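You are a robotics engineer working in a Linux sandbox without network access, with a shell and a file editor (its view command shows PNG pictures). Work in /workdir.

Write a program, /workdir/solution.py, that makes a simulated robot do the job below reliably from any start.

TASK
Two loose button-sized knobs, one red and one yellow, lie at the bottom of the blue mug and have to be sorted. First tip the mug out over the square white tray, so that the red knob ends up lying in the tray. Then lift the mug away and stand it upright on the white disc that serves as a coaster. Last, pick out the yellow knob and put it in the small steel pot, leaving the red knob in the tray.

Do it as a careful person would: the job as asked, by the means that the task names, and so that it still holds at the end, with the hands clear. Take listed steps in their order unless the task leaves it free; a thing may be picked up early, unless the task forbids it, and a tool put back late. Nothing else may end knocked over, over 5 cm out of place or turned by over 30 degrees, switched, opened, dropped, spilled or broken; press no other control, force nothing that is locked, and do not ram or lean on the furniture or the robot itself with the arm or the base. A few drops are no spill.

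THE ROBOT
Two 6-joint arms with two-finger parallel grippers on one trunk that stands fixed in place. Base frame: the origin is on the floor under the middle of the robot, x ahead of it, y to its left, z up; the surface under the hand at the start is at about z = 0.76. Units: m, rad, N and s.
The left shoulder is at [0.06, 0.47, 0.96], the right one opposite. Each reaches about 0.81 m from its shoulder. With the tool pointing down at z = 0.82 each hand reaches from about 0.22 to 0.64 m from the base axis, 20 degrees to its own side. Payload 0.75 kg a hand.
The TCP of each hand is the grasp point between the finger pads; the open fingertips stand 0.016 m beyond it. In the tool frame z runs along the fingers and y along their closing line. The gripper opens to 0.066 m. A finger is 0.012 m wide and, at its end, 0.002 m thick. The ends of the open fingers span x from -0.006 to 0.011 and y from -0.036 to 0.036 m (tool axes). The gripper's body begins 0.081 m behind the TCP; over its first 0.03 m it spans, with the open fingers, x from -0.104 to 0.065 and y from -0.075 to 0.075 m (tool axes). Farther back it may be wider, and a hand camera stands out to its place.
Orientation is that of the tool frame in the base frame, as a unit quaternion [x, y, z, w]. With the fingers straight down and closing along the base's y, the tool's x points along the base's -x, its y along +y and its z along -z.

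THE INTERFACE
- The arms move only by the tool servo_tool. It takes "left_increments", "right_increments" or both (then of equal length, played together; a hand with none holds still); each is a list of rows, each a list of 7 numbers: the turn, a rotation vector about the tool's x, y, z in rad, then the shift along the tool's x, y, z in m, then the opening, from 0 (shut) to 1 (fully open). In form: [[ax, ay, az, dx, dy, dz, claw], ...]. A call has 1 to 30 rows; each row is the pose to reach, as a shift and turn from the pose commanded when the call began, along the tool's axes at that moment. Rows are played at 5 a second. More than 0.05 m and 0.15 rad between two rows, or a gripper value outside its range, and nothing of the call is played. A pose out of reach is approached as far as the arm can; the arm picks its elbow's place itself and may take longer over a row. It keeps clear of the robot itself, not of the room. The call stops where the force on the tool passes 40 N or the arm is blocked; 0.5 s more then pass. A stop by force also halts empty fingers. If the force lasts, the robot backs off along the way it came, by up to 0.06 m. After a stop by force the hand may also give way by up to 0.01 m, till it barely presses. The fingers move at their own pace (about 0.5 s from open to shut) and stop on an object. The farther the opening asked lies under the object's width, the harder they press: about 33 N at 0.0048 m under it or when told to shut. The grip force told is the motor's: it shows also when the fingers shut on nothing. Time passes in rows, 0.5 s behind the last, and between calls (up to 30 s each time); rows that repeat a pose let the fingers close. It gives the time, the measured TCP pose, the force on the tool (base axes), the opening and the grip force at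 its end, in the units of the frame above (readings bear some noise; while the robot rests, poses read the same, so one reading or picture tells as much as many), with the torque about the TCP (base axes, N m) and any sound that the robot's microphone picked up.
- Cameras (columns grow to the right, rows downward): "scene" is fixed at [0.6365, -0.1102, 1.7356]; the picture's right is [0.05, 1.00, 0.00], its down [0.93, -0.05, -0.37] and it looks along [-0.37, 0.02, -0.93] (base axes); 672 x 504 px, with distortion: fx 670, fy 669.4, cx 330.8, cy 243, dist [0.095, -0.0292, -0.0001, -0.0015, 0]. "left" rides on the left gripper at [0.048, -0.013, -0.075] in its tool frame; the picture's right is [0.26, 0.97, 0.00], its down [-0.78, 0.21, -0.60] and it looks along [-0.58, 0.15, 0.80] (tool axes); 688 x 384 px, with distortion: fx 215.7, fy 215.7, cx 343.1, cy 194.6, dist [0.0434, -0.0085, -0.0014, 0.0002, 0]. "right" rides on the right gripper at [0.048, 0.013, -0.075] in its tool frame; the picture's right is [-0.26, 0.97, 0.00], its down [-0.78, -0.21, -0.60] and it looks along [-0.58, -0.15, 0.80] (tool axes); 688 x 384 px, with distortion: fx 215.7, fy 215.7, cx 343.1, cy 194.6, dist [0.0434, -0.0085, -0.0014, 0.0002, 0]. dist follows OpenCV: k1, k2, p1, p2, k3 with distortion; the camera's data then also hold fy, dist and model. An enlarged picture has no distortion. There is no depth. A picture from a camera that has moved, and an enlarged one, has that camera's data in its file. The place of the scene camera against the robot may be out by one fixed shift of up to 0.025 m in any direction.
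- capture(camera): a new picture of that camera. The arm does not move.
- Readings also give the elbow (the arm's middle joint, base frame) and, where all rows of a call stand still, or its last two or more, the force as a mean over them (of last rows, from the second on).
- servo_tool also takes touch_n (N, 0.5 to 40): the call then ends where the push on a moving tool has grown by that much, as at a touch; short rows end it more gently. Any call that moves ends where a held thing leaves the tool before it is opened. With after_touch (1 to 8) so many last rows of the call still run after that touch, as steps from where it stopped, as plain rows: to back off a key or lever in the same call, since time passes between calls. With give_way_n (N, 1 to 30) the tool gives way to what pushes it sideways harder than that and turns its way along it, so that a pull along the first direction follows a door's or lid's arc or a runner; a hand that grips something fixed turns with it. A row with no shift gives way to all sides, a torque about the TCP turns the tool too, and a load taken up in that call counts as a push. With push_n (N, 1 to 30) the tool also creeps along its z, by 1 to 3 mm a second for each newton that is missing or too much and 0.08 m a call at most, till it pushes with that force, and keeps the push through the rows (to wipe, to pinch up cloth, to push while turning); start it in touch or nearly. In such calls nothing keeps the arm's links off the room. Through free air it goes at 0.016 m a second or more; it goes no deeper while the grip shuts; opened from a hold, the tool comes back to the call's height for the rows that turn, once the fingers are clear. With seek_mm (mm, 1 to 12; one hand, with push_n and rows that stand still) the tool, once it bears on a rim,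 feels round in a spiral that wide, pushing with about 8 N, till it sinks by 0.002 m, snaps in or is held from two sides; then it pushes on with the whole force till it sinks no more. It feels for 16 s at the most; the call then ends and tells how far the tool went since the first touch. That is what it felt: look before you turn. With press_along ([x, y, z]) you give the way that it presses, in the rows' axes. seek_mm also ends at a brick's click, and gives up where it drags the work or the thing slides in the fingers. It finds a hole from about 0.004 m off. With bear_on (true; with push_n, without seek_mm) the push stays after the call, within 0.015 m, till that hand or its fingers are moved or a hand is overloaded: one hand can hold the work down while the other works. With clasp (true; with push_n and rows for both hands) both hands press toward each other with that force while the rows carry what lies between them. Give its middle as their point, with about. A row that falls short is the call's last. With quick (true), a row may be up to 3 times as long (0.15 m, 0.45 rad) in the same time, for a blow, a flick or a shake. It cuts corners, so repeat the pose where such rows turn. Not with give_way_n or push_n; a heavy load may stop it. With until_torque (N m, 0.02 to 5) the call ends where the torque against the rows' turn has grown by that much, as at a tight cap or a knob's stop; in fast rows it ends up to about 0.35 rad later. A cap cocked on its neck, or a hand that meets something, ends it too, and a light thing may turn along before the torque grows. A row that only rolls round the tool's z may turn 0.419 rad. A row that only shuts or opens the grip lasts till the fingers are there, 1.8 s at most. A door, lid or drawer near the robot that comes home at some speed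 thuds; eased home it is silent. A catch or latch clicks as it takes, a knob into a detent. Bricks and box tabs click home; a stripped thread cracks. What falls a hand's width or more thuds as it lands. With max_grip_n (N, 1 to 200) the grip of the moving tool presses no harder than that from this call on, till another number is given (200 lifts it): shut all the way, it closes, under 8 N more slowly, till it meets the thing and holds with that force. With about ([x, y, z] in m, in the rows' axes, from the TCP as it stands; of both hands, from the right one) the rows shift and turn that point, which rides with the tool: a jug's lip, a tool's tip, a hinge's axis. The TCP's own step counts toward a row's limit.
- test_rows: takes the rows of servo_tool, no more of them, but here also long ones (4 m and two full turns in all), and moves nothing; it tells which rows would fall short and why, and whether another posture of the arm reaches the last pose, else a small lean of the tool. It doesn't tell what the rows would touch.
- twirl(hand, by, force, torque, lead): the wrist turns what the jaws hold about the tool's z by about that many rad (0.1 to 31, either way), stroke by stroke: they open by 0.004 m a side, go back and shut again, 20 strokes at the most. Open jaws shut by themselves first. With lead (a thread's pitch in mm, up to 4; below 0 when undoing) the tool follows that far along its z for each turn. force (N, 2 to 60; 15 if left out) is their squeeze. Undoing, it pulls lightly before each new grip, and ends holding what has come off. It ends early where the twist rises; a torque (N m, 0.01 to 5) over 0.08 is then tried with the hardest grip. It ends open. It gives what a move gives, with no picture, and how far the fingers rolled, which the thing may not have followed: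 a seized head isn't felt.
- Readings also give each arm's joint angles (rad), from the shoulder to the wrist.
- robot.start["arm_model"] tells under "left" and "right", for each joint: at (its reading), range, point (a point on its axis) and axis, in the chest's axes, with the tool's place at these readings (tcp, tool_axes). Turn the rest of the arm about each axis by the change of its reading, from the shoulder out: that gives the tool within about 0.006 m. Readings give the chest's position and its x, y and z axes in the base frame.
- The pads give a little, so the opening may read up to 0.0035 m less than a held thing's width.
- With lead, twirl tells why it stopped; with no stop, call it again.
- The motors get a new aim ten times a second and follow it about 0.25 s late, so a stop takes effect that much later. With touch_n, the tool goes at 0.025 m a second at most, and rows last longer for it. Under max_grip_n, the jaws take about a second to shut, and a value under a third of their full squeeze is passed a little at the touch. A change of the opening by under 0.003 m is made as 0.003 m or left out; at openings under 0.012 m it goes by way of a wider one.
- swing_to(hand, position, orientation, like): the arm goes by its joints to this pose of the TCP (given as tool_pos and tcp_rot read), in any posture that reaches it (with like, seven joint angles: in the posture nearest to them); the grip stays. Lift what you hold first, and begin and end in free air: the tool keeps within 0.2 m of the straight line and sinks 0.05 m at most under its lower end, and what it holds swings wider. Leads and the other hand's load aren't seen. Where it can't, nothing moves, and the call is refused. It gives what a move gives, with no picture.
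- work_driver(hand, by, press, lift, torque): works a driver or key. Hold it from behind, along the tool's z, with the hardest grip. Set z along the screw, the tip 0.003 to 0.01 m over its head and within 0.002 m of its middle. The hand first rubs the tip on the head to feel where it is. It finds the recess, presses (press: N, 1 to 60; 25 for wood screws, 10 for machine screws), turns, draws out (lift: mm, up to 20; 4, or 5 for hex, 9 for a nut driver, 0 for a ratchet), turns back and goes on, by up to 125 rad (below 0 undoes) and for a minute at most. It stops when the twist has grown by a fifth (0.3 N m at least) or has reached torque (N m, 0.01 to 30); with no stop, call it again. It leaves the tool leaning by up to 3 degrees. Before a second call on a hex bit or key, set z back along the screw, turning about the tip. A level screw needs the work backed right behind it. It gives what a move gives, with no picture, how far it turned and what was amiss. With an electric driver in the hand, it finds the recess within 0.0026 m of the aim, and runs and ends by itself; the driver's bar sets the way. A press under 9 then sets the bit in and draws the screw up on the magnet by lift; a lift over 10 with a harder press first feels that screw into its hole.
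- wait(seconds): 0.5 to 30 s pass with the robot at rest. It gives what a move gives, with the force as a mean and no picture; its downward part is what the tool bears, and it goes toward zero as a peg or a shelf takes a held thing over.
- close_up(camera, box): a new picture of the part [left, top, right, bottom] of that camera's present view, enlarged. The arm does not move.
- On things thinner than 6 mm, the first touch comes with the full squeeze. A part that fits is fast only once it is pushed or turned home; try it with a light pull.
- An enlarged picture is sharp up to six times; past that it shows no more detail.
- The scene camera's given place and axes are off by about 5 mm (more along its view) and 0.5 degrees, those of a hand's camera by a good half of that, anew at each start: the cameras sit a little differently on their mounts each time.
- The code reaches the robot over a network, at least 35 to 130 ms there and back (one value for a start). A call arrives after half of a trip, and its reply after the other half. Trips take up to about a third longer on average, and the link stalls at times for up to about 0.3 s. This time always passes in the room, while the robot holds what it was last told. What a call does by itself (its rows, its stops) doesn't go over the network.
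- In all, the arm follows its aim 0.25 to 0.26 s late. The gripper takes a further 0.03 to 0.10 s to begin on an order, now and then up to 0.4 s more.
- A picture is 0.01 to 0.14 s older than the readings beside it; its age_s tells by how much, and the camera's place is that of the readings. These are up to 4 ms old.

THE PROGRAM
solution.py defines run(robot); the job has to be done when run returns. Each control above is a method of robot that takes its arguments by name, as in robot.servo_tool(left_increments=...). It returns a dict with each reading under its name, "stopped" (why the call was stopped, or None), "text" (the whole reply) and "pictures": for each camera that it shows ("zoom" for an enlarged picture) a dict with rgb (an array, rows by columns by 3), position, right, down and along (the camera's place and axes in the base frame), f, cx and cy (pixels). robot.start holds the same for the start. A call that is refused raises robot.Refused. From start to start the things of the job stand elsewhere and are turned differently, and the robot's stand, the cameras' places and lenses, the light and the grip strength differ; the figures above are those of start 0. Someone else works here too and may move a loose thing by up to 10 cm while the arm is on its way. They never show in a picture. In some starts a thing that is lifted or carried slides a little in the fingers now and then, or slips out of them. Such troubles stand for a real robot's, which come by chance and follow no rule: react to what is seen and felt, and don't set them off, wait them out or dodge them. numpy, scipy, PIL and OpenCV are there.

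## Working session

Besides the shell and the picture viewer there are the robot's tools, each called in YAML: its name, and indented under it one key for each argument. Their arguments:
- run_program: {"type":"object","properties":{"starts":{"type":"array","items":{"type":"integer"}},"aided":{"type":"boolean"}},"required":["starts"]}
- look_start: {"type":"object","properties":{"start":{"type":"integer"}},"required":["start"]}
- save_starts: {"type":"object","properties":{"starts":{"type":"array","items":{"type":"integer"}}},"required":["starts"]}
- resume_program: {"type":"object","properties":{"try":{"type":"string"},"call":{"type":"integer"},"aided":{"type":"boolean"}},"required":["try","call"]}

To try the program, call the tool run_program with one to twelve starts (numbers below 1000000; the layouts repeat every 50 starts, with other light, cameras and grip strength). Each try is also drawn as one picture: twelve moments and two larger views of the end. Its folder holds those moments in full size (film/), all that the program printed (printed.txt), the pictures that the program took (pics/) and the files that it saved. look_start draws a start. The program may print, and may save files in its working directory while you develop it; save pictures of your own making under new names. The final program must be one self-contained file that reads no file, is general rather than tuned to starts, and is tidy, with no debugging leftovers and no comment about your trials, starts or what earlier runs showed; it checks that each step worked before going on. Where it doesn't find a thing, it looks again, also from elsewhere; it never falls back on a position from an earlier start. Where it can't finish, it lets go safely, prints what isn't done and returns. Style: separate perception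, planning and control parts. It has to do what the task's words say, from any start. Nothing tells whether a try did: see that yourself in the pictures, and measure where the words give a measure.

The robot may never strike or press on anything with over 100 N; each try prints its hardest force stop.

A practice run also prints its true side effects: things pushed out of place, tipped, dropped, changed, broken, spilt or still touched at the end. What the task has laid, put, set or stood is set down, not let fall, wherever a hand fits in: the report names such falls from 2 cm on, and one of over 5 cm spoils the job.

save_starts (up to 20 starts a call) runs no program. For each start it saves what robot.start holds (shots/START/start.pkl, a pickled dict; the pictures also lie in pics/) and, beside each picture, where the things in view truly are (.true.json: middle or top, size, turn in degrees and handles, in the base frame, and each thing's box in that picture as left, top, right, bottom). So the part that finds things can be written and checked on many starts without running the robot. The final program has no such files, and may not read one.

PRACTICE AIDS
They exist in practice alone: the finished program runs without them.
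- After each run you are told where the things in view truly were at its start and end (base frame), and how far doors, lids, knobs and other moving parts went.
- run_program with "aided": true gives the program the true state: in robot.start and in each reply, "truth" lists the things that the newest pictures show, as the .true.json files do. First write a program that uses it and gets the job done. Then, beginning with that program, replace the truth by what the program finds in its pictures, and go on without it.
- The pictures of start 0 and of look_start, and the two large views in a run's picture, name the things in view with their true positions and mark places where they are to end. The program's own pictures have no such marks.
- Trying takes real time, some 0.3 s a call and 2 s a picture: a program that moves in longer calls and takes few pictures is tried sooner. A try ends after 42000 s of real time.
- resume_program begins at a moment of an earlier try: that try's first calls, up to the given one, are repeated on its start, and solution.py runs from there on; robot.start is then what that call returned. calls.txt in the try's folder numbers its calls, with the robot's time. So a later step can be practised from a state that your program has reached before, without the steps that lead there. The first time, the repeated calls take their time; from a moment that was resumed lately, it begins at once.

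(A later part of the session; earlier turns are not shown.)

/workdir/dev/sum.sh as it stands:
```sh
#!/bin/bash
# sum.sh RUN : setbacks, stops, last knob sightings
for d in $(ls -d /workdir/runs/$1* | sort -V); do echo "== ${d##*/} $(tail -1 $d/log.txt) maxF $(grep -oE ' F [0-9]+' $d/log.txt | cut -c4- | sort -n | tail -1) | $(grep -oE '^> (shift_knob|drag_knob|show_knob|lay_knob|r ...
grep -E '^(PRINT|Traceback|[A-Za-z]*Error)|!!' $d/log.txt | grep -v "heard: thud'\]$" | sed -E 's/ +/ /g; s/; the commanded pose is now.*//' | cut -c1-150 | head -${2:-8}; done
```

run_program:
  starts: [65,66,67,68,69,100,101,102]
  aided: true

```text
start 65: the program ran to its end; ended at 2225 s after 1434 calls; force stops 0; side effects: spare knob was dropped, not set down; picture: runs/032_start65/film.png
truly, at the start (base frame, m): mug middle [0.389, -0.319, 0.807], turned -1.0 degrees; badge tub middle [0.334, -0.1, 0.775], turned 7.0 degrees; spare knob middle [0.36, -0.319, 0.775], turned -1.0 degrees; badge tub top [0.334, -0.1, 0.763], turned 7.0 degrees; blank disc middle [0.43, 0.17, 0.761], turned -90.0 degrees; spare knob middle [0.382, -0.319, 0.775], turned -1.0 degrees; cleaning pot middle [0.306, 0.27, 0.803], turned 106.0 degrees; mixer sixth channel fader middle [0.554, -0.285, 0.829], slid to 0.0 (shut 0.0, open 0.066); mixer fifth channel fader middle [0.554, -0.231, 0.829], slid to 0.0 (shut 0.0, open 0.066); cassette recorder stop key middle [0.53, 0.093, 0.819], slid to -0.0 (shut 0.0, open 0.003); cassette recorder forward key middle [0.53, 0.124, 0.819], slid to -0.0 (shut 0.0, open 0.003); mixer fourth channel fader middle [0.554, -0.177, 0.829], slid to 0.0 (shut 0.0, open 0.066); cassette recorder rewind key middle [0.53, 0.155, 0.819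], slid to -0.0 (shut 0.0, open 0.003); mixer second channel fader middle [0.554, -0.069, 0.829], slid to 0.0 (shut 0.0, open 0.066); cassette recorder play key middle [0.53, 0.186, 0.819], slid to -0.0 (shut 0.0, open 0.003); mixer third channel fader middle [0.554, -0.123, 0.829], slid to 0.0 (shut 0.0, open 0.066)
truly, at the end (base frame, m): mug middle [0.434, 0.183, 0.809], turned 76.0 degrees; badge tub middle [0.333, -0.103, 0.775], turned 7.0 degrees; spare knob middle [0.372, -0.199, 0.772], turned -148.0 degrees; badge tub top [0.333, -0.103, 0.763], turned 7.0 degrees; blank disc middle [0.431, 0.169, 0.761], turned -90.0 degrees; cleaning pot middle [0.306, 0.27, 0.803], turned 106.0 degrees
truly, parts that move: mixer sixth channel fader slides from 0 (shut) to 66 (open) mm: 0 at the start, 0 to 0 on the way, 0 at the end; mixer fifth channel fader slides from 0 (shut) to 66 (open) mm: 0 at the start, 0 to 0 on the way, 0 at the end; cassette recorder stop key slides from 0 (shut) to 3 (open) mm: -0 at the start, -0 to -0 on the way, -0 at the end; cassette recorder forward key slides from 0 (shut) to 3 (open) mm: -0 at the start, -0 to -0 on the way, -0 at the end; mixer fourth channel fader slides from 0 (shut) to 66 (open) mm: 0 at the start, 0 to 0 on the way, 0 at the end; cassette recorder rewind key slides from 0 (shut) to 3 (open) mm: -0 at the start, -0 to -0 on the way, -0 at the end; mixer second channel fader slides from 0 (shut) to 66 (open) mm: 0 at the start, 0 to 0 on the way, 0 at the end; cassette recorder play key slides from 0 (shut) to 3 (open) mm: -0 at the start, -0 to -0 on the way, -0 at the end

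start 66: the program ran to its end; ended at 466 s after 317 calls; force stops 0; side effects: none; picture: runs/032_start66/film.png
truly, at the start (base frame, m): mug middle [0.464, -0.349, 0.807], turned -61.0 degrees; badge tub middle [0.372, -0.13, 0.775], turned -7.0 degrees; spare knob middle [0.45, -0.323, 0.775], turned -61.0 degrees; badge tub top [0.372, -0.13, 0.763], turned -7.0 degrees; blank disc middle [0.43, 0.12, 0.761], turned -90.0 degrees; spare knob middle [0.46, -0.343, 0.775], turned -61.0 degrees; cleaning pot middle [0.265, 0.217, 0.803], turned 1.0 degrees; mixer sixth channel fader middle [0.554, -0.335, 0.829], slid to 0.0 (shut 0.0, open 0.066); mixer fifth channel fader middle [0.554, -0.281, 0.829], slid to 0.0 (shut 0.0, open 0.066); mixer main fader middle [0.62, -0.418, 0.829], slid to 0.066 (shut 0.0, open 0.066); drum machine first step key middle [0.529, -0.546, 0.808], slid to -0.0 (shut 0.0, open 0.003); mixer fourth channel fader middle [0.554, -0.227, 0.829], slid to 0.0 (shut 0.0, open 0.066); drum machine second step key middle [0.529, -0.582, 0.808], slid to -0.0 (shut 0.0, open 0.003); cassette recorder stop key middle [0.53, 0.043, 0.819], slid to -0.0 (shut 0.0, open 0.003); cassette recorder forward key middle [0.53, 0.074, 0.819], slid to -0.0 (shut 0.0, open 0.003); cassette recorder rewind key middle [0.53, 0.105, 0.819], slid to -0.0 (shut 0.0, open 0.003)
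truly, at the end (base frame, m): mug middle [0.437, 0.129, 0.809], turned 73.0 degrees; badge tub middle [0.372, -0.13, 0.775], turned -7.0 degrees; spare knob middle [0.357, -0.106, 0.772], turned -22.0 degrees; badge tub top [0.372, -0.13, 0.763], turned -7.0 degrees; blank disc middle [0.43, 0.116, 0.761], turned -89.0 degrees; spare knob middle [0.276, 0.245, 0.773], turned -151.0 degrees; cleaning pot middle [0.265, 0.217, 0.803], turned 1.0 degrees
truly, parts that move: mixer sixth channel fader slides from 0 (shut) to 66 (open) mm: 0 at the start, 0 to 0 on the way, 0 at the end; mixer fifth channel fader slides from 0 (shut) to 66 (open) mm: 0 at the start, 0 to 0 on the way, 0 at the end; mixer main fader slides from 0 (shut) to 66 (open) mm: 66 at the start, 66 to 66 on the way, 66 at the end; drum machine first step key slides from 0 (shut) to 3 (open) mm: -0 at the start, -0 to -0 on the way, -0 at the end; mixer fourth channel fader slides from 0 (shut) to 66 (open) mm: 0 at the start, 0 to 0 on the way, 0 at the end; drum machine second step key slides from 0 (shut) to 3 (open) mm: -0 at the start, -0 to -0 on the way, -0 at the end; cassette recorder stop key slides from 0 (shut) to 3 (open) mm: -0 at the start, -0 to -0 on the way, -0 at the end; cassette recorder forward key slides from 0 (shut) to 3 (open) mm: -0 at the start, -0 to -0 on the way, -0 at the end

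start 67: the program ran to its end; ended at 331 s after 209 calls; force stops 0; side effects: none; picture: runs/032_start67/film.png
truly, at the start (base frame, m): mug middle [0.43, -0.279, 0.807], turned 109.0 degrees; badge tub middle [0.338, -0.046, 0.775], turned -77.0 degrees; spare knob middle [0.44, -0.306, 0.775], turned 109.0 degrees; badge tub top [0.338, -0.046, 0.763], turned -77.0 degrees; blank disc middle [0.43, 0.27, 0.761], turned -90.0 degrees; spare knob middle [0.432, -0.286, 0.775], turned 109.0 degrees; cleaning pot middle [0.309, 0.312, 0.803], turned -164.0 degrees; mixer second channel fader middle [0.554, 0.031, 0.829], slid to 0.0 (shut 0.0, open 0.066); mixer third channel fader middle [0.554, -0.023, 0.829], slid to 0.0 (shut 0.0, open 0.066); cassette recorder stop key middle [0.53, 0.193, 0.819], slid to -0.0 (shut 0.0, open 0.003); mixer first channel fader middle [0.587, 0.085, 0.829], slid to 0.033 (shut 0.0, open 0.066); mixer fourth channel fader middle [0.554, -0.077, 0.829], slid to 0.0 (shut 0.0, open 0.066); cassette recorder forward key middle [0.53, 0.224, 0.819], slid to -0.0 (shut 0.0, open 0.003); cassette recorder rewind key middle [0.53, 0.255, 0.819], slid to -0.0 (shut 0.0, open 0.003); cassette recorder level knob middle [0.583, 0.199, 0.825], turned to 135.0 degrees (shut 0.0, open 270.0); mixer fifth channel fader middle [0.554, -0.131, 0.829], slid to 0.0 (shut 0.0, open 0.066)
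truly, at the end (base frame, m): mug middle [0.43, 0.283, 0.809], turned 83.0 degrees; badge tub middle [0.338, -0.046, 0.775], turned -77.0 degrees; spare knob middle [0.353, -0.015, 0.772], turned -172.0 degrees; badge tub top [0.338, -0.046, 0.763], turned -77.0 degrees; blank disc middle [0.431, 0.269, 0.761], turned -90.0 degrees; spare knob middle [0.307, 0.297, 0.772], turned 153.0 degrees; cleaning pot middle [0.309, 0.31, 0.803], turned -165.0 degrees
truly, parts that move: mixer second channel fader slides from 0 (shut) to 66 (open) mm: 0 at the start, 0 to 0 on the way, 0 at the end; mixer third channel fader slides from 0 (shut) to 66 (open) mm: 0 at the start, 0 to 0 on the way, 0 at the end; cassette recorder stop key slides from 0 (shut) to 3 (open) mm: -0 at the start, -0 to -0 on the way, -0 at the end; mixer first channel fader slides from 0 (shut) to 66 (open) mm: 33 at the start, 33 to 33 on the way, 33 at the end; mixer fourth channel fader slides from 0 (shut) to 66 (open) mm: 0 at the start, 0 to 0 on the way, 0 at the end; cassette recorder forward key slides from 0 (shut) to 3 (open) mm: -0 at the start, -0 to -0 on the way, -0 at the end; cassette recorder rewind key slides from 0 (shut) to 3 (open) mm: -0 at the start, -0 to -0 on the way, -0 at the end; cassette recorder level knob turns from 0 (shut) to 270 (open) degrees: 135 at the start, 135 to 135 on the way, 135 at the end

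start 68: the program ran to its end; ended at 379 s after 238 calls; force stops 0; side effects: none; picture: runs/032_start68/film.png
truly, at the start (base frame, m): mug middle [0.39, -0.281, 0.807], turned 37.0 degrees; badge tub middle [0.37, -0.04, 0.775], turned -90.0 degrees; spare knob middle [0.367, -0.299, 0.775], turned 37.0 degrees; badge tub top [0.37, -0.04, 0.763], turned -90.0 degrees; blank disc middle [0.43, 0.17, 0.761], turned -90.0 degrees; spare knob middle [0.385, -0.286, 0.775], turned 37.0 degrees; cleaning pot middle [0.302, 0.155, 0.803], turned 72.0 degrees; mixer sixth channel fader middle [0.554, -0.285, 0.829], slid to 0.0 (shut 0.0, open 0.066); mixer fifth channel fader middle [0.554, -0.231, 0.829], slid to 0.0 (shut 0.0, open 0.066); mixer fourth channel fader middle [0.554, -0.177, 0.829], slid to 0.0 (shut 0.0, open 0.066); mixer third channel fader middle [0.554, -0.123, 0.829], slid to 0.0 (shut 0.0, open 0.066); cassette recorder stop key middle [0.53, 0.093, 0.819], slid to -0.0 (shut 0.0, open 0.003); cassette recorder forward key middle [0.53, 0.124, 0.819], slid to -0.0 (shut 0.0, open 0.003); mixer main fader middle [0.62, -0.368, 0.829], slid to 0.066 (shut 0.0, open 0.066); cassette recorder rewind key middle [0.53, 0.155, 0.819], slid to -0.0 (shut 0.0, open 0.003); cassette recorder play key middle [0.53, 0.186, 0.819], slid to -0.0 (shut 0.0, open 0.003)
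truly, at the end (base frame, m): mug middle [0.428, 0.174, 0.809], turned 93.0 degrees; badge tub middle [0.37, -0.04, 0.775], turned -90.0 degrees; spare knob middle [0.361, 0.068, 0.773], turned -9.0 degrees; badge tub top [0.37, -0.04, 0.763], turned -90.0 degrees; blank disc middle [0.431, 0.165, 0.761], turned -90.0 degrees; spare knob middle [0.316, 0.129, 0.773], turned -73.0 degrees; cleaning pot middle [0.302, 0.155, 0.803], turned 72.0 degrees
truly, parts that move: mixer sixth channel fader slides from 0 (shut) to 66 (open) mm: 0 at the start, 0 to 0 on the way, 0 at the end; mixer fifth channel fader slides from 0 (shut) to 66 (open) mm: 0 at the start, 0 to 0 on the way, 0 at the end; mixer fourth channel fader slides from 0 (shut) to 66 (open) mm: 0 at the start, 0 to 0 on the way, 0 at the end; mixer third channel fader slides from 0 (shut) to 66 (open) mm: 0 at the start, 0 to 0 on the way, 0 at the end; cassette recorder stop key slides from 0 (shut) to 3 (open) mm: -0 at the start, -0 to -0 on the way, -0 at the end; cassette recorder forward key slides from 0 (shut) to 3 (open) mm: -0 at the start, -0 to -0 on the way, -0 at the end; mixer main fader slides from 0 (shut) to 66 (open) mm: 66 at the start, 66 to 66 on the way, 66 at the end; cassette recorder rewind key slides from 0 (shut) to 3 (open) mm: -0 at the start, -0 to -0 on the way, -0 at the end

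start 69: the program ran to its end; ended at 710 s after 452 calls; force stops 0; side effects: none; picture: runs/032_start69/film.png
truly, at the start (base frame, m): mug middle [0.467, -0.365, 0.807], turned -90.0 degrees; badge tub middle [0.37, -0.04, 0.775], turned -90.0 degrees; badge tub top [0.37, -0.04, 0.763], turned -90.0 degrees; blank disc middle [0.423, 0.221, 0.761], turned 87.0 degrees; spare knob middle [0.467, -0.358, 0.775], turned -90.0 degrees; cleaning pot middle [0.293, 0.214, 0.803], turned 172.0 degrees; cassette recorder stop key middle [0.53, 0.093, 0.819], slid to -0.0 (shut 0.0, open 0.003); cassette recorder forward key middle [0.53, 0.124, 0.819], slid to -0.0 (shut 0.0, open 0.003); cassette recorder rewind key middle [0.53, 0.155, 0.819], slid to -0.0 (shut 0.0, open 0.003); mixer second channel fader middle [0.554, -0.069, 0.829], slid to 0.0 (shut 0.0, open 0.066); cassette recorder play key middle [0.53, 0.186, 0.819], slid to -0.0 (shut 0.0, open 0.003); cassette recorder level knob middle [0.583, 0.099, 0.825], turned to 135.0 degrees (shut 0.0, open 270.0); mixer first channel fader middle [0.587, -0.015, 0.829], slid to 0.033 (shut 0.0, open 0.066); cassette recorder record key middle [0.53, 0.217, 0.819], slid to -0.0 (shut 0.0, open 0.003); mixer third channel fader middle [0.554, -0.123, 0.829], slid to 0.0 (shut 0.0, open 0.066); mixer fourth channel fader middle [0.554, -0.177, 0.829], slid to 0.0 (shut 0.0, open 0.066)
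truly, at the end (base frame, m): mug middle [0.415, 0.232, 0.809], turned 115.0 degrees; badge tub middle [0.37, -0.042, 0.775], turned -90.0 degrees; spare knob middle [0.297, 0.051, 0.773], turned 39.0 degrees; badge tub top [0.37, -0.042, 0.763], turned -90.0 degrees; blank disc middle [0.424, 0.219, 0.761], turned 87.0 degrees; spare knob middle [0.419, 0.099, 0.769], turned 139.0 degrees; cleaning pot middle [0.293, 0.214, 0.803], turned 172.0 degrees
truly, parts that move: cassette recorder stop key slides from 0 (shut) to 3 (open) mm: -0 at the start, -0 to -0 on the way, -0 at the end; cassette recorder forward key slides from 0 (shut) to 3 (open) mm: -0 at the start, -0 to -0 on the way, -0 at the end; cassette recorder rewind key slides from 0 (shut) to 3 (open) mm: -0 at the start, -0 to -0 on the way, -0 at the end; mixer second channel fader slides from 0 (shut) to 66 (open) mm: 0 at the start, 0 to 0 on the way, 0 at the end; cassette recorder play key slides from 0 (shut) to 3 (open) mm: -0 at the start, -0 to -0 on the way, -0 at the end; cassette recorder level knob turns from 0 (shut) to 270 (open) degrees: 135 at the start, 135 to 135 on the way, 135 at the end; mixer first channel fader slides from 0 (shut) to 66 (open) mm: 33 at the start, 33 to 33 on the way, 33 at the end; cassette recorder record key slides from 0 (shut) to 3 (open) mm: -0 at the start, -0 to -0 on the way, -0 at the end

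start 100: the program ran to its end; ended at 346 s after 216 calls; force stops 1, the hardest at 40 N; side effects: none; picture: runs/032_start100/film.png
truly, at the start (base frame, m): mug middle [0.455, -0.344, 0.807], turned 37.0 degrees; badge tub middle [0.402, -0.071, 0.775], turned -82.0 degrees; spare knob middle [0.432, -0.362, 0.775], turned 37.0 degrees; badge tub top [0.402, -0.071, 0.763], turned -82.0 degrees; blank disc middle [0.48, 0.17, 0.761], turned -90.0 degrees; spare knob middle [0.45, -0.348, 0.775], turned 37.0 degrees; cleaning pot middle [0.357, 0.151, 0.803], turned -101.0 degrees; mixer sixth channel fader middle [0.604, -0.285, 0.829], slid to 0.0 (shut 0.0, open 0.066); mixer fifth channel fader middle [0.604, -0.231, 0.829], slid to 0.0 (shut 0.0, open 0.066); mixer fourth channel fader middle [0.604, -0.177, 0.829], slid to 0.0 (shut 0.0, open 0.066); drum machine first step key middle [0.579, -0.496, 0.808], slid to -0.0 (shut 0.0, open 0.003); mixer main fader middle [0.67, -0.368, 0.829], slid to 0.066 (shut 0.0, open 0.066); mixer third channel fader middle [0.604, -0.123, 0.829], slid to 0.0 (shut 0.0, open 0.066); mixer sixth channel mute switch middle [0.707, -0.285, 0.827], turned to -7.0 degrees (shut -7.0, open 7.0); mixer fifth channel mute switch middle [0.707, -0.231, 0.827], turned to -7.0 degrees (shut -7.0, open 7.0); drum machine voice selector middle [0.657, -0.505, 0.814], turned to 0.0 degrees (shut 0.0, open 120.0)
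truly, at the end (base frame, m): mug middle [0.471, 0.175, 0.809], turned 134.0 degrees; badge tub middle [0.402, -0.071, 0.775], turned -82.0 degrees; spare knob middle [0.411, -0.044, 0.773], turned 173.0 degrees; badge tub top [0.402, -0.071, 0.763], turned -82.0 degrees; blank disc middle [0.481, 0.169, 0.761], turned -90.0 degrees; spare knob middle [0.349, 0.158, 0.773], turned 40.0 degrees; cleaning pot middle [0.357, 0.151, 0.803], turned -101.0 degrees
truly, parts that move: mixer sixth channel fader slides from 0 (shut) to 66 (open) mm: 0 at the start, 0 to 0 on the way, 0 at the end; mixer fifth channel fader slides from 0 (shut) to 66 (open) mm: 0 at the start, 0 to 0 on the way, 0 at the end; mixer fourth channel fader slides from 0 (shut) to 66 (open) mm: 0 at the start, 0 to 0 on the way, 0 at the end; drum machine first step key slides from 0 (shut) to 3 (open) mm: -0 at the start, -0 to -0 on the way, -0 at the end; mixer main fader slides from 0 (shut) to 66 (open) mm: 66 at the start, 66 to 66 on the way, 66 at the end; mixer third channel fader slides from 0 (shut) to 66 (open) mm: 0 at the start, 0 to 0 on the way, 0 at the end; mixer sixth channel mute switch turns from -7 (shut) to 7 (open) degrees: -7 at the start, -7 to -7 on the way, -7 at the end; mixer fifth channel mute switch turns from -7 (shut) to 7 (open) degrees: -7 at the start, -7 to -7 on the way, -7 at the end

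start 101: the program ran to its end; ended at 822 s after 520 calls; force stops 0; side effects: none; picture: runs/032_start101/film.png
truly, at the start (base frame, m): mug middle [0.402, -0.286, 0.807], turned 97.0 degrees; badge tub middle [0.37, -0.04, 0.775], turned -90.0 degrees; spare knob middle [0.405, -0.315, 0.775], turned 97.0 degrees; badge tub top [0.37, -0.04, 0.763], turned -90.0 degrees; blank disc middle [0.43, 0.17, 0.761], turned -90.0 degrees; spare knob middle [0.403, -0.293, 0.775], turned 97.0 degrees; cleaning pot middle [0.303, 0.218, 0.803], turned 17.0 degrees; cassette recorder stop key middle [0.53, 0.093, 0.819], slid to -0.0 (shut 0.0, open 0.003); cassette recorder forward key middle [0.53, 0.124, 0.819], slid to -0.0 (shut 0.0, open 0.003); cassette recorder rewind key middle [0.53, 0.155, 0.819], slid to -0.0 (shut 0.0, open 0.003); cassette recorder play key middle [0.53, 0.186, 0.819], slid to -0.0 (shut 0.0, open 0.003); cassette recorder record key middle [0.53, 0.217, 0.819], slid to -0.0 (shut 0.0, open 0.003); cassette recorder level knob middle [0.583, 0.099, 0.825], turned to 135.0 degrees (shut 0.0, open 270.0); mixer second channel fader middle [0.554, -0.069, 0.829], slid to 0.0 (shut 0.0, open 0.066); mixer first channel fader middle [0.587, -0.015, 0.829], slid to 0.033 (shut 0.0, open 0.066); mixer third channel fader middle [0.554, -0.123, 0.829], slid to 0.0 (shut 0.0, open 0.066)
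truly, at the end (base frame, m): mug middle [0.411, 0.169, 0.809], turned -169.0 degrees; badge tub middle [0.37, -0.04, 0.775], turned -90.0 degrees; spare knob middle [0.396, -0.086, 0.773], turned -53.0 degrees; badge tub top [0.37, -0.04, 0.763], turned -90.0 degrees; blank disc middle [0.432, 0.169, 0.761], turned -90.0 degrees; spare knob middle [0.305, 0.194, 0.772], turned -48.0 degrees; cleaning pot middle [0.303, 0.218, 0.803], turned 17.0 degrees
truly, parts that move: cassette recorder stop key slides from 0 (shut) to 3 (open) mm: -0 at the start, -0 to -0 on the way, -0 at the end; cassette recorder forward key slides from 0 (shut) to 3 (open) mm: -0 at the start, -0 to -0 on the way, -0 at the end; cassette recorder rewind key slides from 0 (shut) to 3 (open) mm: -0 at the start, -0 to -0 on the way, -0 at the end; cassette recorder play key slides from 0 (shut) to 3 (open) mm: -0 at the start, -0 to -0 on the way, -0 at the end; cassette recorder record key slides from 0 (shut) to 3 (open) mm: -0 at the start, -0 to -0 on the way, -0 at the end; cassette recorder level knob turns from 0 (shut) to 270 (open) degrees: 135 at the start, 135 to 135 on the way, 135 at the end; mixer second channel fader slides from 0 (shut) to 66 (open) mm: 0 at the start, 0 to 0 on the way, 0 at the end; mixer first channel fader slides from 0 (shut) to 66 (open) mm: 33 at the start, 33 to 33 on the way, 33 at the end

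start 102: the program ran to its end; ended at 1630 s after 1058 calls; force stops 0; side effects: none; picture: runs/032_start102/film.png
truly, at the start (base frame, m): mug middle [0.338, -0.292, 0.807], turned 69.0 degrees; badge tub middle [0.37, -0.09, 0.775], turned -90.0 degrees; spare knob middle [0.328, -0.319, 0.775], turned 69.0 degrees; badge tub top [0.37, -0.09, 0.763], turned -90.0 degrees; blank disc middle [0.43, 0.12, 0.761], turned -90.0 degrees; spare knob middle [0.336, -0.299, 0.775], turned 69.0 degrees; cleaning pot middle [0.331, 0.274, 0.803], turned 168.0 degrees; cassette recorder stop key middle [0.53, 0.043, 0.819], slid to -0.0 (shut 0.0, open 0.003); cassette recorder forward key middle [0.53, 0.074, 0.819], slid to -0.0 (shut 0.0, open 0.003); cassette recorder rewind key middle [0.53, 0.105, 0.819], slid to -0.0 (shut 0.0, open 0.003); cassette recorder play key middle [0.53, 0.136, 0.819], slid to -0.0 (shut 0.0, open 0.003); cassette recorder record key middle [0.53, 0.167, 0.819], slid to -0.0 (shut 0.0, open 0.003); cassette recorder level knob middle [0.583, 0.049, 0.825], turned to 135.0 degrees (shut 0.0, open 270.0); mixer second channel fader middle [0.554, -0.119, 0.829], slid to 0.0 (shut 0.0, open 0.066); mixer first channel fader middle [0.587, -0.065, 0.829], slid to 0.033 (shut 0.0, open 0.066); mixer third channel fader middle [0.554, -0.173, 0.829], slid to 0.0 (shut 0.0, open 0.066)
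truly, at the end (base frame, m): mug middle [0.409, 0.124, 0.809], turned 157.0 degrees; badge tub middle [0.37, -0.09, 0.775], turned -90.0 degrees; spare knob middle [0.323, -0.032, 0.773], turned 105.0 degrees; badge tub top [0.37, -0.09, 0.763], turned -90.0 degrees; blank disc middle [0.431, 0.119, 0.761], turned -90.0 degrees; spare knob middle [0.362, 0.07, 0.768], turned 161.0 degrees; cleaning pot middle [0.331, 0.274, 0.803], turned 168.0 degrees
truly, parts that move: cassette recorder stop key slides from 0 (shut) to 3 (open) mm: -0 at the start, -0 to -0 on the way, -0 at the end; cassette recorder forward key slides from 0 (shut) to 3 (open) mm: -0 at the start, -0 to -0 on the way, -0 at the end; cassette recorder rewind key slides from 0 (shut) to 3 (open) mm: -0 at the start, -0 to -0 on the way, -0 at the end; cassette recorder play key slides from 0 (shut) to 3 (open) mm: -0 at the start, -0 to -0 on the way, -0 at the end; cassette recorder record key slides from 0 (shut) to 3 (open) mm: -0 at the start, -0 to -0 on the way, -0 at the end; cassette recorder level knob turns from 0 (shut) to 270 (open) degrees: 135 at the start, 135 to 135 on the way, 135 at the end; mixer second channel fader slides from 0 (shut) to 66 (open) mm: 0 at the start, 0 to 0 on the way, 0 at the end; mixer first channel fader slides from 0 (shut) to 66 (open) mm: 33 at the start, 33 to 33 on the way, 33 at the end
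```

```bash
cd /workdir && dev/sum.sh 032 12; for d in runs/032*; do echo $d; grep -E 'option|DROP' $d/log.txt; done
```

```text
== 032_start65 END #1434 t=2225 maxF 35 | show_knob 
PRINT #115 t=172 Trying again: the fingers missed the knob.
PRINT #153 t=224 Trying again: the knob slipped from the fingers.
PRINT #254 t=384 Trying again: the two knobs can't be made out.
PRINT #354 t=542 Trying again: the two knobs can't be made out.
PRINT #454 t=700 Trying again: the two knobs can't be made out.
PRINT #551 t=850 Trying again: the two knobs can't be made out.
PRINT #648 t=1001 Trying again: the two knobs can't be made out.
PRINT #748 t=1158 Trying again: the two knobs can't be made out.
PRINT #845 t=1307 Trying again: the two knobs can't be made out.
PRINT #945 t=1464 Trying again: the two knobs can't be made out.
PRINT #1042 t=1613 Trying again: the two knobs can't be made out.
PRINT #1139 t=1764 Trying again: the two knobs can't be made out.
== 032_start66 END #317 t=466 maxF 35 | 
PRINT #121 t=178 Trying again: a knob is still in the mug.
PRINT #205 t=304 Trying again: a knob is still in the mug.
PRINT #270 t=405 Trying again: the knob slipped from the fingers.
== 032_start67 END #209 t=331 maxF 31 | 
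PRINT #124 t=201 Trying again: a knob is still in the mug.
== 032_start68 END #238 t=379 maxF 35 | 
PRINT #131 t=221 Trying again: a knob is still in the mug.
== 032_start69 END #452 t=710 maxF 34 | shift_knob drag_knob shift_knob drag_knob shift_knob 
PRINT #105 t=170 Trying again: the knob slipped from the fingers.
PRINT #208 t=321 Trying again: the knob is not where it was.
PRINT #275 t=424 Trying again: the knob is not where it was.
PRINT #366 t=571 Trying again: the left arm can't get there.
PRINT #438 t=686 Trying again: the knob is not where it was.
PRINT #450 t=701 Stopping: a knob can't be reached. Not done: put the yellow knob in the pot.
== 032_start100 END #216 t=346 maxF 33 | 
PRINT #119 t=203 Trying again: a knob is still in the mug.
 !! #145 t=257.6 stopped in row 19 (left hand): the force on the tool passed its limit at 40 N (the readings are from after the stop)
== 032_start101 END #520 t=822 maxF 34 | 
 !! #58 t=92.9 None ['heard: thud, thud']
PRINT #101 t=159 Trying again: the knob slipped from the fingers.
PRINT #207 t=333 Trying again: the two knobs can't be made out.
PRINT #312 t=506 Trying again: the two knobs can't be made out.
PRINT #417 t=680 Trying again: the two knobs can't be made out.
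== 032_start102 END #1058 t=1630 maxF 34 | 
PRINT #100 t=167 Trying again: the knob slipped from the fingers.
PRINT #166 t=261 Trying again: the knob is not where it was.
PRINT #234 t=365 Trying again: the knob is not where it was.
PRINT #308 t=476 Trying again: the knob is not where it was.
PRINT #376 t=582 Trying again: the knob is not where it was.
PRINT #444 t=687 Trying again: the knob is not where it was.
PRINT #512 t=791 Trying again: the knob is not where it was.
PRINT #580 t=895 Trying again: the knob is not where it was.
PRINT #648 t=1000 Trying again: the knob is not where it was.
PRINT #716 t=1104 Trying again: the knob is not where it was.
PRINT #784 t=1207 Trying again: the knob is not where it was.
PRINT #852 t=1310 Trying again: the knob is not where it was.
runs/032_start100
option ('shallow_pour', 24)
runs/032_start101
option ('knob_drop', 0.4)
   DROP knob at [0.371 0.105 0.87 ]
runs/032_start102
option ('knob_drop', 0.4)
   DROP knob at [0.366 0.063 0.875]
runs/032_start65
option ('knob_drop', 0.4)
   DROP knob at [ 0.198 -0.1    0.881]
runs/032_start66
option ('knob_drop', 0.25)
   DROP knob at [ 0.367 -0.02   0.836]
runs/032_start67
option ('shallow_pour', 24)
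runs/032_start68
option ('shallow_pour', 24)
runs/032_start69
option ('knob_drop', 0.55)
   DROP knob at [0.34  0.094 0.859]
```

```bash
cd /workdir && sed -n 1,400p dev/src/b_view.py
```

```text
# ======================================================================================
# Perception: pictures, outlines of the things, and a filter that also calibrates the arms
# ======================================================================================

# Kinds of edge. Three are named after what lies on their inner side. RIM is a thin bright line, and
# GLINT such a line in places and a step of either sense in others. The tray's wall shows two steps
# from light to dark: a soft one at its FOOT, and a sharp but often weaker one at its TOP.
LIGHT, BLUE, DARK, RIM, GLINT, FOOT, TOP = range(7)
# Cross-sections of a finger: place along the tool's z, half width, thickness.
FINGER = [(0.016, 0.005, 0.002), (-0.01, 0.011, 0.010), (-0.036, 0.019, 0.019),
          (-0.047, 0.026, 0.026), (-0.072, 0.026, 0.026), (-0.081, 0.026, 0.042)]

EDGE_NOISE = 1.5

Reading = namedtuple("Reading", "side joints tool width")
# `odds` is the share of such points at which an edge has to show.
Outline = namedtuple("Outline", "points tangents kinds odds")


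def finger_corners(width, sign, sections, margin=0.0):
    return np.array([[x, sign * (width / 2 + y), z + margin] for z, half, thick in sections
                     for x in (-half - margin, half + margin) for y in (-margin, thick + margin)])


class View:
    """One picture, freed of distortion. `reading` is that of the arm that carries the camera."""

    def __init__(self, picture, reading=None):
        self.reading = reading
        self.focal = np.array([picture["f"], picture.get("fy", picture["f"])])
        self.centre = np.array([picture["cx"], picture["cy"]])
        axes = np.c_[picture["right"], picture["down"], picture["along"]]
        self.camera = pose(Rotation.from_matrix(axes).as_matrix(), picture["position"])
        rgb = picture["rgb"]
        self.size = np.array(rgb.shape[1::-1])
        self.clear = np.ones(rgb.shape[:2], np.uint8)
        if "dist" in picture:
            lens = np.array([[self.focal[0], 0, self.centre[0]], [0, self.focal[1], self.centre[1]], [0, 0, 1]])
            maps = cv2.initUndistortRectifyMap(lens, np.array(picture["dist"]), None, lens, rgb.shape[1::-1], cv2.CV_32FC1)
            rgb = cv2.remap(rgb, *maps, cv2.INTER_CUBIC, borderMode=cv2.BORDER_REPLICATE)
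            self.clear = cv2.remap(self.clear, *maps, cv2.INTER_NEAREST)
        self.rgb = cv2.GaussianBlur(rgb.astype(np.float32), (0, 0), 0.7)
        light = self.rgb.mean(axis=2) / 255
        around = cv2.blur(light, (41, 41)) + 0.15
        blue = (self.rgb[..., 2] - self.rgb[..., 0]) / 255 / np.sqrt(around) / 2 - 0.4 * (light - 0.5).clip(0)
        logarithm = np.log(self.rgb / 255 + 0.1)
        self.channels = {LIGHT: light, FOOT: light, TOP: light, BLUE: blue, GLINT: light / np.sqrt(around),
                         DARK: -logarithm[..., 2] / 4, RIM: logarithm[..., 0] / 2}
        if reading is not None:
            for sign in (1, -1):
                for sections in (FINGER[:3], FINGER[3:5]):
                    self.hide(apply(reading.tool, finger_corners(reading.width, sign, sections, 0.0035)), self.camera)

    def project(self, points, camera):
        local = (points - camera[:3, 3]) @ camera[:3, :3]
        return local[..., :2] / np.maximum(local[..., 2:], 1e-3) * self.focal + self.centre

    def covered(self, points, camera):
        """A mask of what the convex body round these points covers."""
        mask = np.zeros_like(self.clear)
        depths = (points - camera[:3, 3]) @ camera[:3, 2] - 0.005
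        ahead = depths > 0
        if ahead.any():
            shares = depths[ahead, None] / (depths[ahead, None] - depths[~ahead])
            cuts = points[ahead, None] + shares[..., None] * (points[~ahead] - points[ahead, None])
            corners = self.project(np.vstack([points[ahead], cuts.reshape(-1, 3)]), camera)
            cv2.fillConvexPoly(mask, cv2.convexHull(corners.round().astype(np.int32)), 1)
        return mask

    def hide(self, points, camera):
        """Leave a body out of all searches."""
        self.clear &= 1 - self.covered(points, camera)

    @staticmethod
    def sample(image, pixels):
        grid = np.clip(pixels, -1e4, 1e4).astype(np.float32).reshape(len(pixels), -1, 2)
        smooth = cv2.INTER_NEAREST if image.dtype == np.uint8 else cv2.INTER_LINEAR
        return cv2.remap(image, grid[..., 0], grid[..., 1], smooth).reshape(pixels.shape[:-1] + image.shape[2:])

    def normals(self, points, tangents, camera):
        """The pixels of outline points and the outward normals there."""
        pixels = self.project(points, camera)
        along = unit(self.project(points + 1e-4 * tangents, camera) - pixels)
        return pixels, along[..., ::-1] * [-1, 1]

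    def edges(self, outline, camera, reach):
        """Search across an outline for its edges: their pixels, normals, which were found, which could be seen."""
        pixels, normals = self.normals(outline.points, outline.tangents, camera)
        span = int(np.clip(0.006 * self.focal[0] / np.linalg.norm(outline.points - camera[:3, 3], axis=1).min(), 4, 24))
        steps = np.arange(-2 * reach - 2 * span, 2 * reach + 2 * span + 1) / 2
        probes = pixels[:, None] + steps[:, None] * normals[:, None]
        sideways = (normals[:, ::-1] * [1, -1])[:, None]
        profile, free = np.zeros(probes.shape[:2]), np.zeros(probes.shape[:2], bool)
        for kind in np.unique(outline.kinds):
            rows = outline.kinds == kind
            profile[rows] = np.mean([self.sample(self.channels[kind], probes[rows] + k * sideways[rows])
                                     for k in (-1.5, 0, 1.5)], axis=0)
            free[rows] = self.sample(self.clear, probes[rows]) > 0

        def moved(table, by):
            return table[:, 2 * span + by:len(steps) - 2 * span + by]

        kinds, step = outline.kinds[:, None], moved(profile, -2) - moved(profile, 2)
        ridge = (moved(profile, -1) + moved(profile, 1) - moved(profile, -span) - moved(profile, span)) / 2
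        ridge -= 0.3 * np.abs(moved(profile, -span) - moved(profile, span))
        half = max(2, round(0.4 * span))
        rise = moved(profile, 2 - half) - np.max([moved(profile, -by) for by in range(2 + half, 2 * span)], axis=0)
        rim = (rise.clip(0) + (moved(profile, half - 2) - moved(profile, half + 2)).clip(0)) / 1.5
        strength = np.select([kinds == RIM, kinds == GLINT], [rim, np.maximum(2 * ridge, np.abs(step))], step)
        strength *= moved(free, -span) & moved(free, span)
        # A white thing's border leads from bright to dark, unlike the shadings within it.
        contrast = moved(profile, -2) / (np.abs(np.minimum(moved(profile, 2), moved(profile, 4))) + 0.08)
        # The top of a wall that faces the camera has the foot at a known distance inside it.
        wall = ((pixels - self.project(wall_foot(outline.points, outline.tangents), camera)) * normals).sum(axis=1)[:, None]
        within = self.sample(self.channels[FOOT], probes - (wall * normals)[:, None])
        paired = np.where(wall > 3, (moved(within, -4) - moved(within, 4)).clip(0) + 0.02, 1)
        offsets = steps[2 * span:-2 * span]
        weight = np.select([kinds == LIGHT, kinds == TOP], [contrast, contrast * paired], 1) * np.exp(-0.5 * (offsets / reach) ** 2)
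        chosen = (strength * weight).argmax(axis=1)
        peak = (strength * (np.abs(np.arange(len(offsets)) - chosen[:, None]) <= 3)).argmax(axis=1).clip(1, len(offsets) - 2)
        before, top, after = (strength[np.arange(len(peak)), peak + k] for k in (-1, 0, 1))
        offset = offsets[peak] + 0.5 * np.clip(0.5 * (before - after) / np.minimum(before - 2 * top + after, -1e-6), -1, 1)
        visible = free[:, len(steps) // 2 - span - 2] & free[:, len(steps) // 2 + span + 2] & (outline.kinds != FOOT)
        return pixels + offset[:, None] * normals, normals, visible & (top > 0.025) & (before > 0) & (after > 0), visible


def edge(points, tangents, kind, odds=0.7):
    """An outline of one kind. Seen from the camera, outlines run anticlockwise."""
    return Outline(points, np.broadcast_to(tangents, points.shape), np.full(len(points), kind), np.full(len(points), odds))


def joined(outlines):
    return Outline(*(np.concatenate(parts) for parts in zip(*outlines)))


def placed(outline, p):
    return outline._replace(points=apply(p, outline.points), tangents=outline.tangents @ p[:3, :3].T)


def only(outline, chosen):
    return Outline(*(part[chosen] for part in outline))


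def flanks(eye, radius, heights, kind):
    """The two straight sides of a standing cylinder as seen from the eye."""
    distance = np.hypot(*eye[:2])
    if distance < radius + 0.2 * abs(eye[2]) or distance < 1.3 * radius:
        return []
    spread = np.arccos(radius / distance)
    return [edge(radius * heading(bearing(eye) + s * spread) + heights[:, None] * Z, s * Z, kind) for s in (1, -1)]


def behind_cylinder(points, eye, radius, height):
    """Which points a standing cylinder hides, or shows itself behind."""
    ray = points - eye
    a, b = (ray[:, :2] ** 2).sum(axis=1) + 1e-12, ray[:, :2] @ eye[:2]
    square = b ** 2 - a * (eye[:2] @ eye[:2] - radius ** 2)
    root = np.sqrt(np.maximum(square, 0))
    levels = eye[2] + ray[:, 2] * np.array([(-b - root) / a, (-b + root) / a])
    return (square > 0) & (levels.min(axis=0) < height) & (levels.max(axis=0) > 0)


def wall_foot(points, tangents):
    """Where the tray's floor begins under points of its rim."""
    return points + 0.007 * np.cross(Z, tangents) - 0.025 * Z


def tray_outline(eye):
    parts = []
    for outward in (X, Y, -X, -Y):
        tangent = np.cross(Z, outward)
        top = (TRAY_HALF + 0.0005) * outward + np.linspace(-0.104, 0.104, 18)[:, None] * tangent + (TRAY_HEIGHT - 0.0017) * Z
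        parts.append(edge(top, tangent, TOP))
        if eye @ outward < TRAY_HALF - 0.2 * eye[2]:
            parts.append(edge(wall_foot(top[1::2], tangent), tangent, FOOT))
    return joined(parts)


def disc_outline(eye):
    return edge(*ring(DISC_RADIUS - 0.0013, DISC_HEIGHT, 32), LIGHT)


def pot_outline(eye):
    """The rim, and what shows of the floor: that is bright, unless it mirrors an arm."""
    floor = edge(*ring(POT_RADIUS - 0.0037, POT_FLOOR, 24), LIGHT, 0.3)
    at_rim = floor.points + (eye - floor.points) * (POT_HEIGHT - POT_FLOOR) / (eye[2] - POT_FLOOR)
    rim = edge(*ring(POT_RADIUS - 0.0002, POT_HEIGHT, 36 if np.linalg.norm(eye) > 0.28 else 60), GLINT)
    return joined([rim, only(floor, np.hypot(*at_rim[:, :2].T) < POT_RADIUS - 0.004)])


def mug_body_outline(eye):
    foot = edge(*ring(MUG_RADIUS - 0.0016, 0.002, 24), BLUE)
    faces = (unit(foot.points * [1, 1, 0]) * unit((eye - foot.points) * [1, 1, 0])).sum(axis=1) > 0.3
    return joined([*flanks(eye, MUG_RADIUS - 0.0007, np.linspace(0.01, 0.085, 8), BLUE), mug_mouth_outline(36), only(foot, faces)])


def mug_mouth_outline(count=48):
    """All that shows of the body on a white ground, which its glaze mirrors and its rim merges with."""
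    return edge(*ring(MUG_RADIUS - 0.0015, MUG_HEIGHT - 0.0008, count), RIM)


def fallen_mug_outline(eye):
    """The border of the blue side, and the rest of whichever end shows."""
    parts = flanks(eye, MUG_RADIUS - 0.0007, np.linspace(0.008, 0.087, 12), BLUE)
    for height, outward in ((0.002, -1), (MUG_HEIGHT - 0.001, 1)):
        points, tangents = ring(MUG_RADIUS - 0.001, height, 36)
        sight = unit(eye - points)
        facing = (sight * np.cross(tangents, Z)).sum(axis=1)
        parts += [only(edge(points, -outward * tangents, BLUE), facing > 0.15),
                  only(edge(points, outward * tangents, GLINT, 0.3), (facing <= 0.15) & (outward * sight[:, 2] > 0.3))]
    return joined(parts)


def fallen_attitudes():
    """Ways for the mug to lie or lean on a floor at the origin, short of telling its ends apart."""
    for tilt, count, span in ((0.55, 12, 2 * np.pi), (1.15, 20, 2 * np.pi), (np.pi / 2, 12, np.pi)):
        for direction in np.arange(count) * span / count:
            axes = turn(Z * direction) @ turn(Y * tilt)
            yield pose(axes, (MUG_RADIUS * np.sin(tilt) + TRAY_FLOOR) * Z - MUG_HEIGHT / 2 * axes[:, 2] * [1, 1, 0])


def handle_outline(eye):
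    """Both sides of the handle's tube, where the mug's body is not in line with them."""
    middle, tangents = (HANDLE[1:] + HANDLE[:-1]) / 2, unit(np.diff(HANDLE, axis=0))
    middle, tangents = np.vstack([middle, HANDLE[1:-1]]), np.vstack([tangents, unit(HANDLE[2:] - HANDLE[:-2])])
    across = unit(np.cross(tangents, eye - middle))
    half = np.hypot(0.0065 * across[:, 1], 0.0045 * np.hypot(across[:, 0], across[:, 2]))[:, None]
    sides = joined(edge(middle + s * half * across, s * tangents, BLUE, 0.3) for s in (1, -1))
    return only(sides, ~behind_cylinder(sides.points, eye, MUG_RADIUS + 0.002, MUG_HEIGHT + 0.002))


OUTLINES = {"tray": tray_outline, "disc": disc_outline, "mug": mug_body_outline, "pot": pot_outline}
RADII = {"tray": TRAY_HALF, "disc": DISC_RADIUS, "pot": POT_RADIUS, "mug": MUG_RADIUS}
# The part of the table that the arms can work on: x, then y.
WORKSPACE = ((0.18, 0.54), (-0.54, 0.54))


def match(view, pixels, normals, kinds, slack):
    """How well each of many placings of an outline fits the picture, if it may be off by `slack` pixels."""
    across = np.broadcast_to(normals * np.maximum(slack, 2.0), pixels.shape)
    scores = np.zeros(pixels.shape[:2])
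    for kind in np.unique(kinds):
        at, step = pixels[:, kinds == kind], across[:, kinds == kind]
        values = np.array([view.sample(view.channels[kind], at + s * step) for s in (-1, -1 / 3, 1 / 3, 1)])
        inner, outer = values[[0, 0, 1, 2]], values[[3, 1, 2, 3]]
        if kind in (LIGHT, FOOT, TOP):
            score = np.log((inner + 0.08) / (outer + 0.08)).clip(-0.6, 0.6) / 0.6 * (inner / 0.45).clip(0, 1)
        elif kind == BLUE:
            score = ((inner - outer) / 0.12).clip(-1, 1) * ((inner + 0.03) / 0.07).clip(0, 1)
        elif kind == DARK:
            score = ((inner - outer) / 0.2).clip(-1, 1)
        elif kind == RIM:
            score = ((values[1:3].max(axis=0) - values[[0, 3]].mean(axis=0)) / 0.12).clip(-1, 1)[None]
        else:
            # An edge of either sense counts, but clutter, which changes along the outline too, does not.
            beside = [view.sample(view.channels[kind], at + s * step[..., ::-1] * [1, -1]) for s in (-1, 1)]
            score = ((np.abs(inner - outer) - np.abs(beside[0] - beside[1])) / 0.08).clip(-1, 1)
        shows = view.sample(view.clear, at - step) * view.sample(view.clear, at + step)
        scores[:, kinds == kind] = shows * (score[0] + 2 * score.max(axis=0)) / 3
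    return scores.sum(axis=1)


def match_shifted(view, camera, outline, shifts, slack):
    """The same for an outline in space at many shifts, with the slack in metres."""
    points = outline.points + shifts[:, None]
    distance = np.linalg.norm(points.mean(axis=1) - camera[:3, 3], axis=1)[:, None, None]
    return match(view, *view.normals(points, outline.tangents, camera), outline.kinds, slack * view.focal[0] / distance)


def candidates(view, camera, shape, attitudes, area, step):
    """The likeliest poses, best first, of a thing that may be in any of these attitudes anywhere in an area of the table."""
    cell = min(0.14, 20 * step)
    axis = np.arange(-cell / 2, cell / 2, step)
    shifts = np.array([(x, y, 0) for x in axis for y in axis])
    middles = [np.linspace(low + cell / 2, high - cell / 2, int(np.ceil((high - low) / cell))) for low, high in area]
    found = []
    for x, y, attitude in itertools.product(*middles, attitudes):
        place = shifted(attitude, [x, y, TABLE])
        outline = placed(shape(apply(inverse(place), camera[:3, 3])), place)
        scores = match_shifted(view, camera, outline, shifts, step) / len(outline.points)
        found.append((scores.max(), shifted(place, shifts[scores.argmax()])))
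    best = []
    for score, place in sorted(found, key=lambda item: -item[0]):
        if score > 0.15 and len(best) < 5 and all(np.linalg.norm((place - other)[:3, 3]) > 0.03 for other in best):
            best.append(place)
    return best


def handle_turn(view, camera, mug):
    """How far the mug has to be turned about its axis for its handle to fit the picture, and how well that then fits."""
    angles, scores = np.arange(-60, 60) * np.pi / 60, []
    for angle in angles:
        place = mug @ pose(turn(Z * angle))
        outline = placed(handle_outline(apply(inverse(place), camera[:3, 3])), place)
        scores.append(match_shifted(view, camera, outline, np.zeros((1, 3)), 0.004)[0] if len(outline.points) else 0)
    return angles[np.argmax(scores)], max(scores)


def blueness(view, camera, mug):
    """How blue the side of a mug in this pose is, point by point, where it shows."""
    points = np.vstack([ring(MUG_RADIUS, height, 24)[0] for height in np.linspace(0.03, 0.085, 4)])
    facing = (unit(apply(inverse(mug), camera[:3, 3]) - points) * unit(points * [1, 1, 0])).sum(axis=1)
    pixels = view.project(apply(mug, points), camera)[:, None]
    return view.sample(view.channels[BLUE], pixels)[(view.sample(view.clear, pixels) > 0) & (facing[:, None] > 0.3)]


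def mouth_score(view, camera, mug):
    """What speaks for a fallen mug's mouth being at this end: the handle's shape, and shadings that the flat foot lacks."""
    mouth = apply(mug, ring(MUG_RADIUS - 0.01, MUG_HEIGHT, 24)[0])
    shades = np.log(view.rgb[(view.covered(mouth, camera) & view.clear) > 0].mean(axis=1) + 10)
    shows = len(shades) > 100 and unit(camera[:3, 3] - mouth.mean(axis=0)) @ mug[:3, 2] > 0.2
    return handle_turn(view, camera, mug)[1] / 6 + (np.clip((shades.std() - 0.18) / 0.08, -1.2, 1.2) if shows else 0) + 3 * mug[2, 2] ** 3


def slopes_of(function, state, free):
    """The derivatives of a function that depends on the entries `free` alone."""
    values = function(state)
    slopes = np.zeros((len(values), len(state)))
    for index in free:
        slopes[:, index] = (function(state + 1e-6 * (np.arange(len(state)) == index)) - values) / 1e-6
    return slopes


def trace(view, shape, viewpoint, guess, prior, covariance, free, swell=0.0003):
    """Fit a state to the edges in a picture, robustly and under a Gaussian prior; None if it isn't borne out.

    `viewpoint(state)` is the camera's pose in a thing's frame and `shape(eye)` the thing's outline there.
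    Only the entries `free` move it. The thing may look larger or smaller than it is by about `swell`.
    """
    state, prior = np.r_[guess, 0], np.r_[prior, 0]
    information = block_diag(np.linalg.inv(covariance), swell ** -2)
    for share in np.linspace(0, 1, 5):
        camera = viewpoint(state[:-1])
        outline = shape(camera[:3, 3])
        if len(outline.points) < 16:
            return None
        scale = view.focal[0] / np.linalg.norm(outline.points - camera[:3, 3], axis=1).mean()
        reach = round(max(7, 0.012 * scale) ** (1 - share) * max(3, 0.003 * scale) ** share)
        pixels, normals, found, visible = view.edges(outline, camera, reach)
        if found.sum() < 16:
            return None

        def errors(trial):
            return ((view.project(outline.points, viewpoint(trial[:-1])) - pixels) * normals).sum(axis=1)[found] + scale * trial[-1]

        for _ in range(3):
            misses, slopes = errors(state), slopes_of(errors, state, [*free, len(state) - 1])
            weighted = slopes / (1 + (1.5 * misses / reach) ** 2)[:, None] ** 2 / EDGE_NOISE ** 2
            total = information + weighted.T @ slopes
            state = state - np.linalg.solve(total, weighted.T @ misses + information @ (state - prior))
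    agreeing, change = (np.abs(errors(state)) < 0.45 * reach).sum(), state - prior
    if agreeing < max(16, outline.odds[visible].sum()) or change @ information @ change > 30:
        return None
    return state[:-1], np.linalg.inv(total)[:-1, :-1]


def held_mug(view, camera, grip):
    """How the mug sits in the fingers now: the tool's pose in its frame, or None. The camera is in the tool's frame."""
    def viewpoint(twist):
        return grip @ inverse(nudged(np.eye(4), twist)) @ camera

    outline = mug_mouth_outline(90)
    twists = [np.array([0, 0, twist, 0, 0, slide]) for twist in np.arange(-8, 9) * 0.045 for slide in np.arange(-5, 16) * 0.002]
    pixels, normals = zip(*(view.normals(outline.points, outline.tangents, viewpoint(twist)) for twist in twists))
    scores = match(view, np.array(pixels), np.array(normals), outline.kinds, 9)
    spreads = np.array([0.01, 0.012, 0.2, 0.002, 0.0015, 0.01])
    for best in np.argsort(-scores)[:4]:
        result = trace(view, lambda eye: outline, viewpoint, twists[best], np.zeros(6), np.diag(spreads ** 2), range(6))
        if result:
            return viewpoint(result[0]) @ inverse(camera)
    return None


# How a knob can rest on a floor: cap up, cap down, or on its side.
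STANCES = ([pose(None, 0.008 * Z), pose(turn(X * np.pi), 0.009 * Z)]
           + [pose(turn(Z * yaw) @ turn(Y * 1.69), 0.0092 * Z) for yaw in np.arange(24) * np.pi / 12])

# Somewhere that knobs may lie: spots on its floor, the border through which they are seen, and bodies that may hide them.
Area = namedtuple("Area", "spots border screens")


class Knob:
    """A knob's pose. `yellowness` is the yellow area seen on it less the red, in square millimetres."""

    def __init__(self, place, yellowness):
        self.place, self.yellowness = place, yellowness

    @property
    def centre(self):
        return self.place[:3, 3]

    @property
    def points(self):
        return apply(self.place, KNOB_POINTS)


def silhouette(view, camera, points, count=32):
    """Evenly spaced pixels round the convex body of these points, and the outward normals there."""
    hull = cv2.convexHull(view.project(points, camera).astype(np.float32))[:, 0]
```

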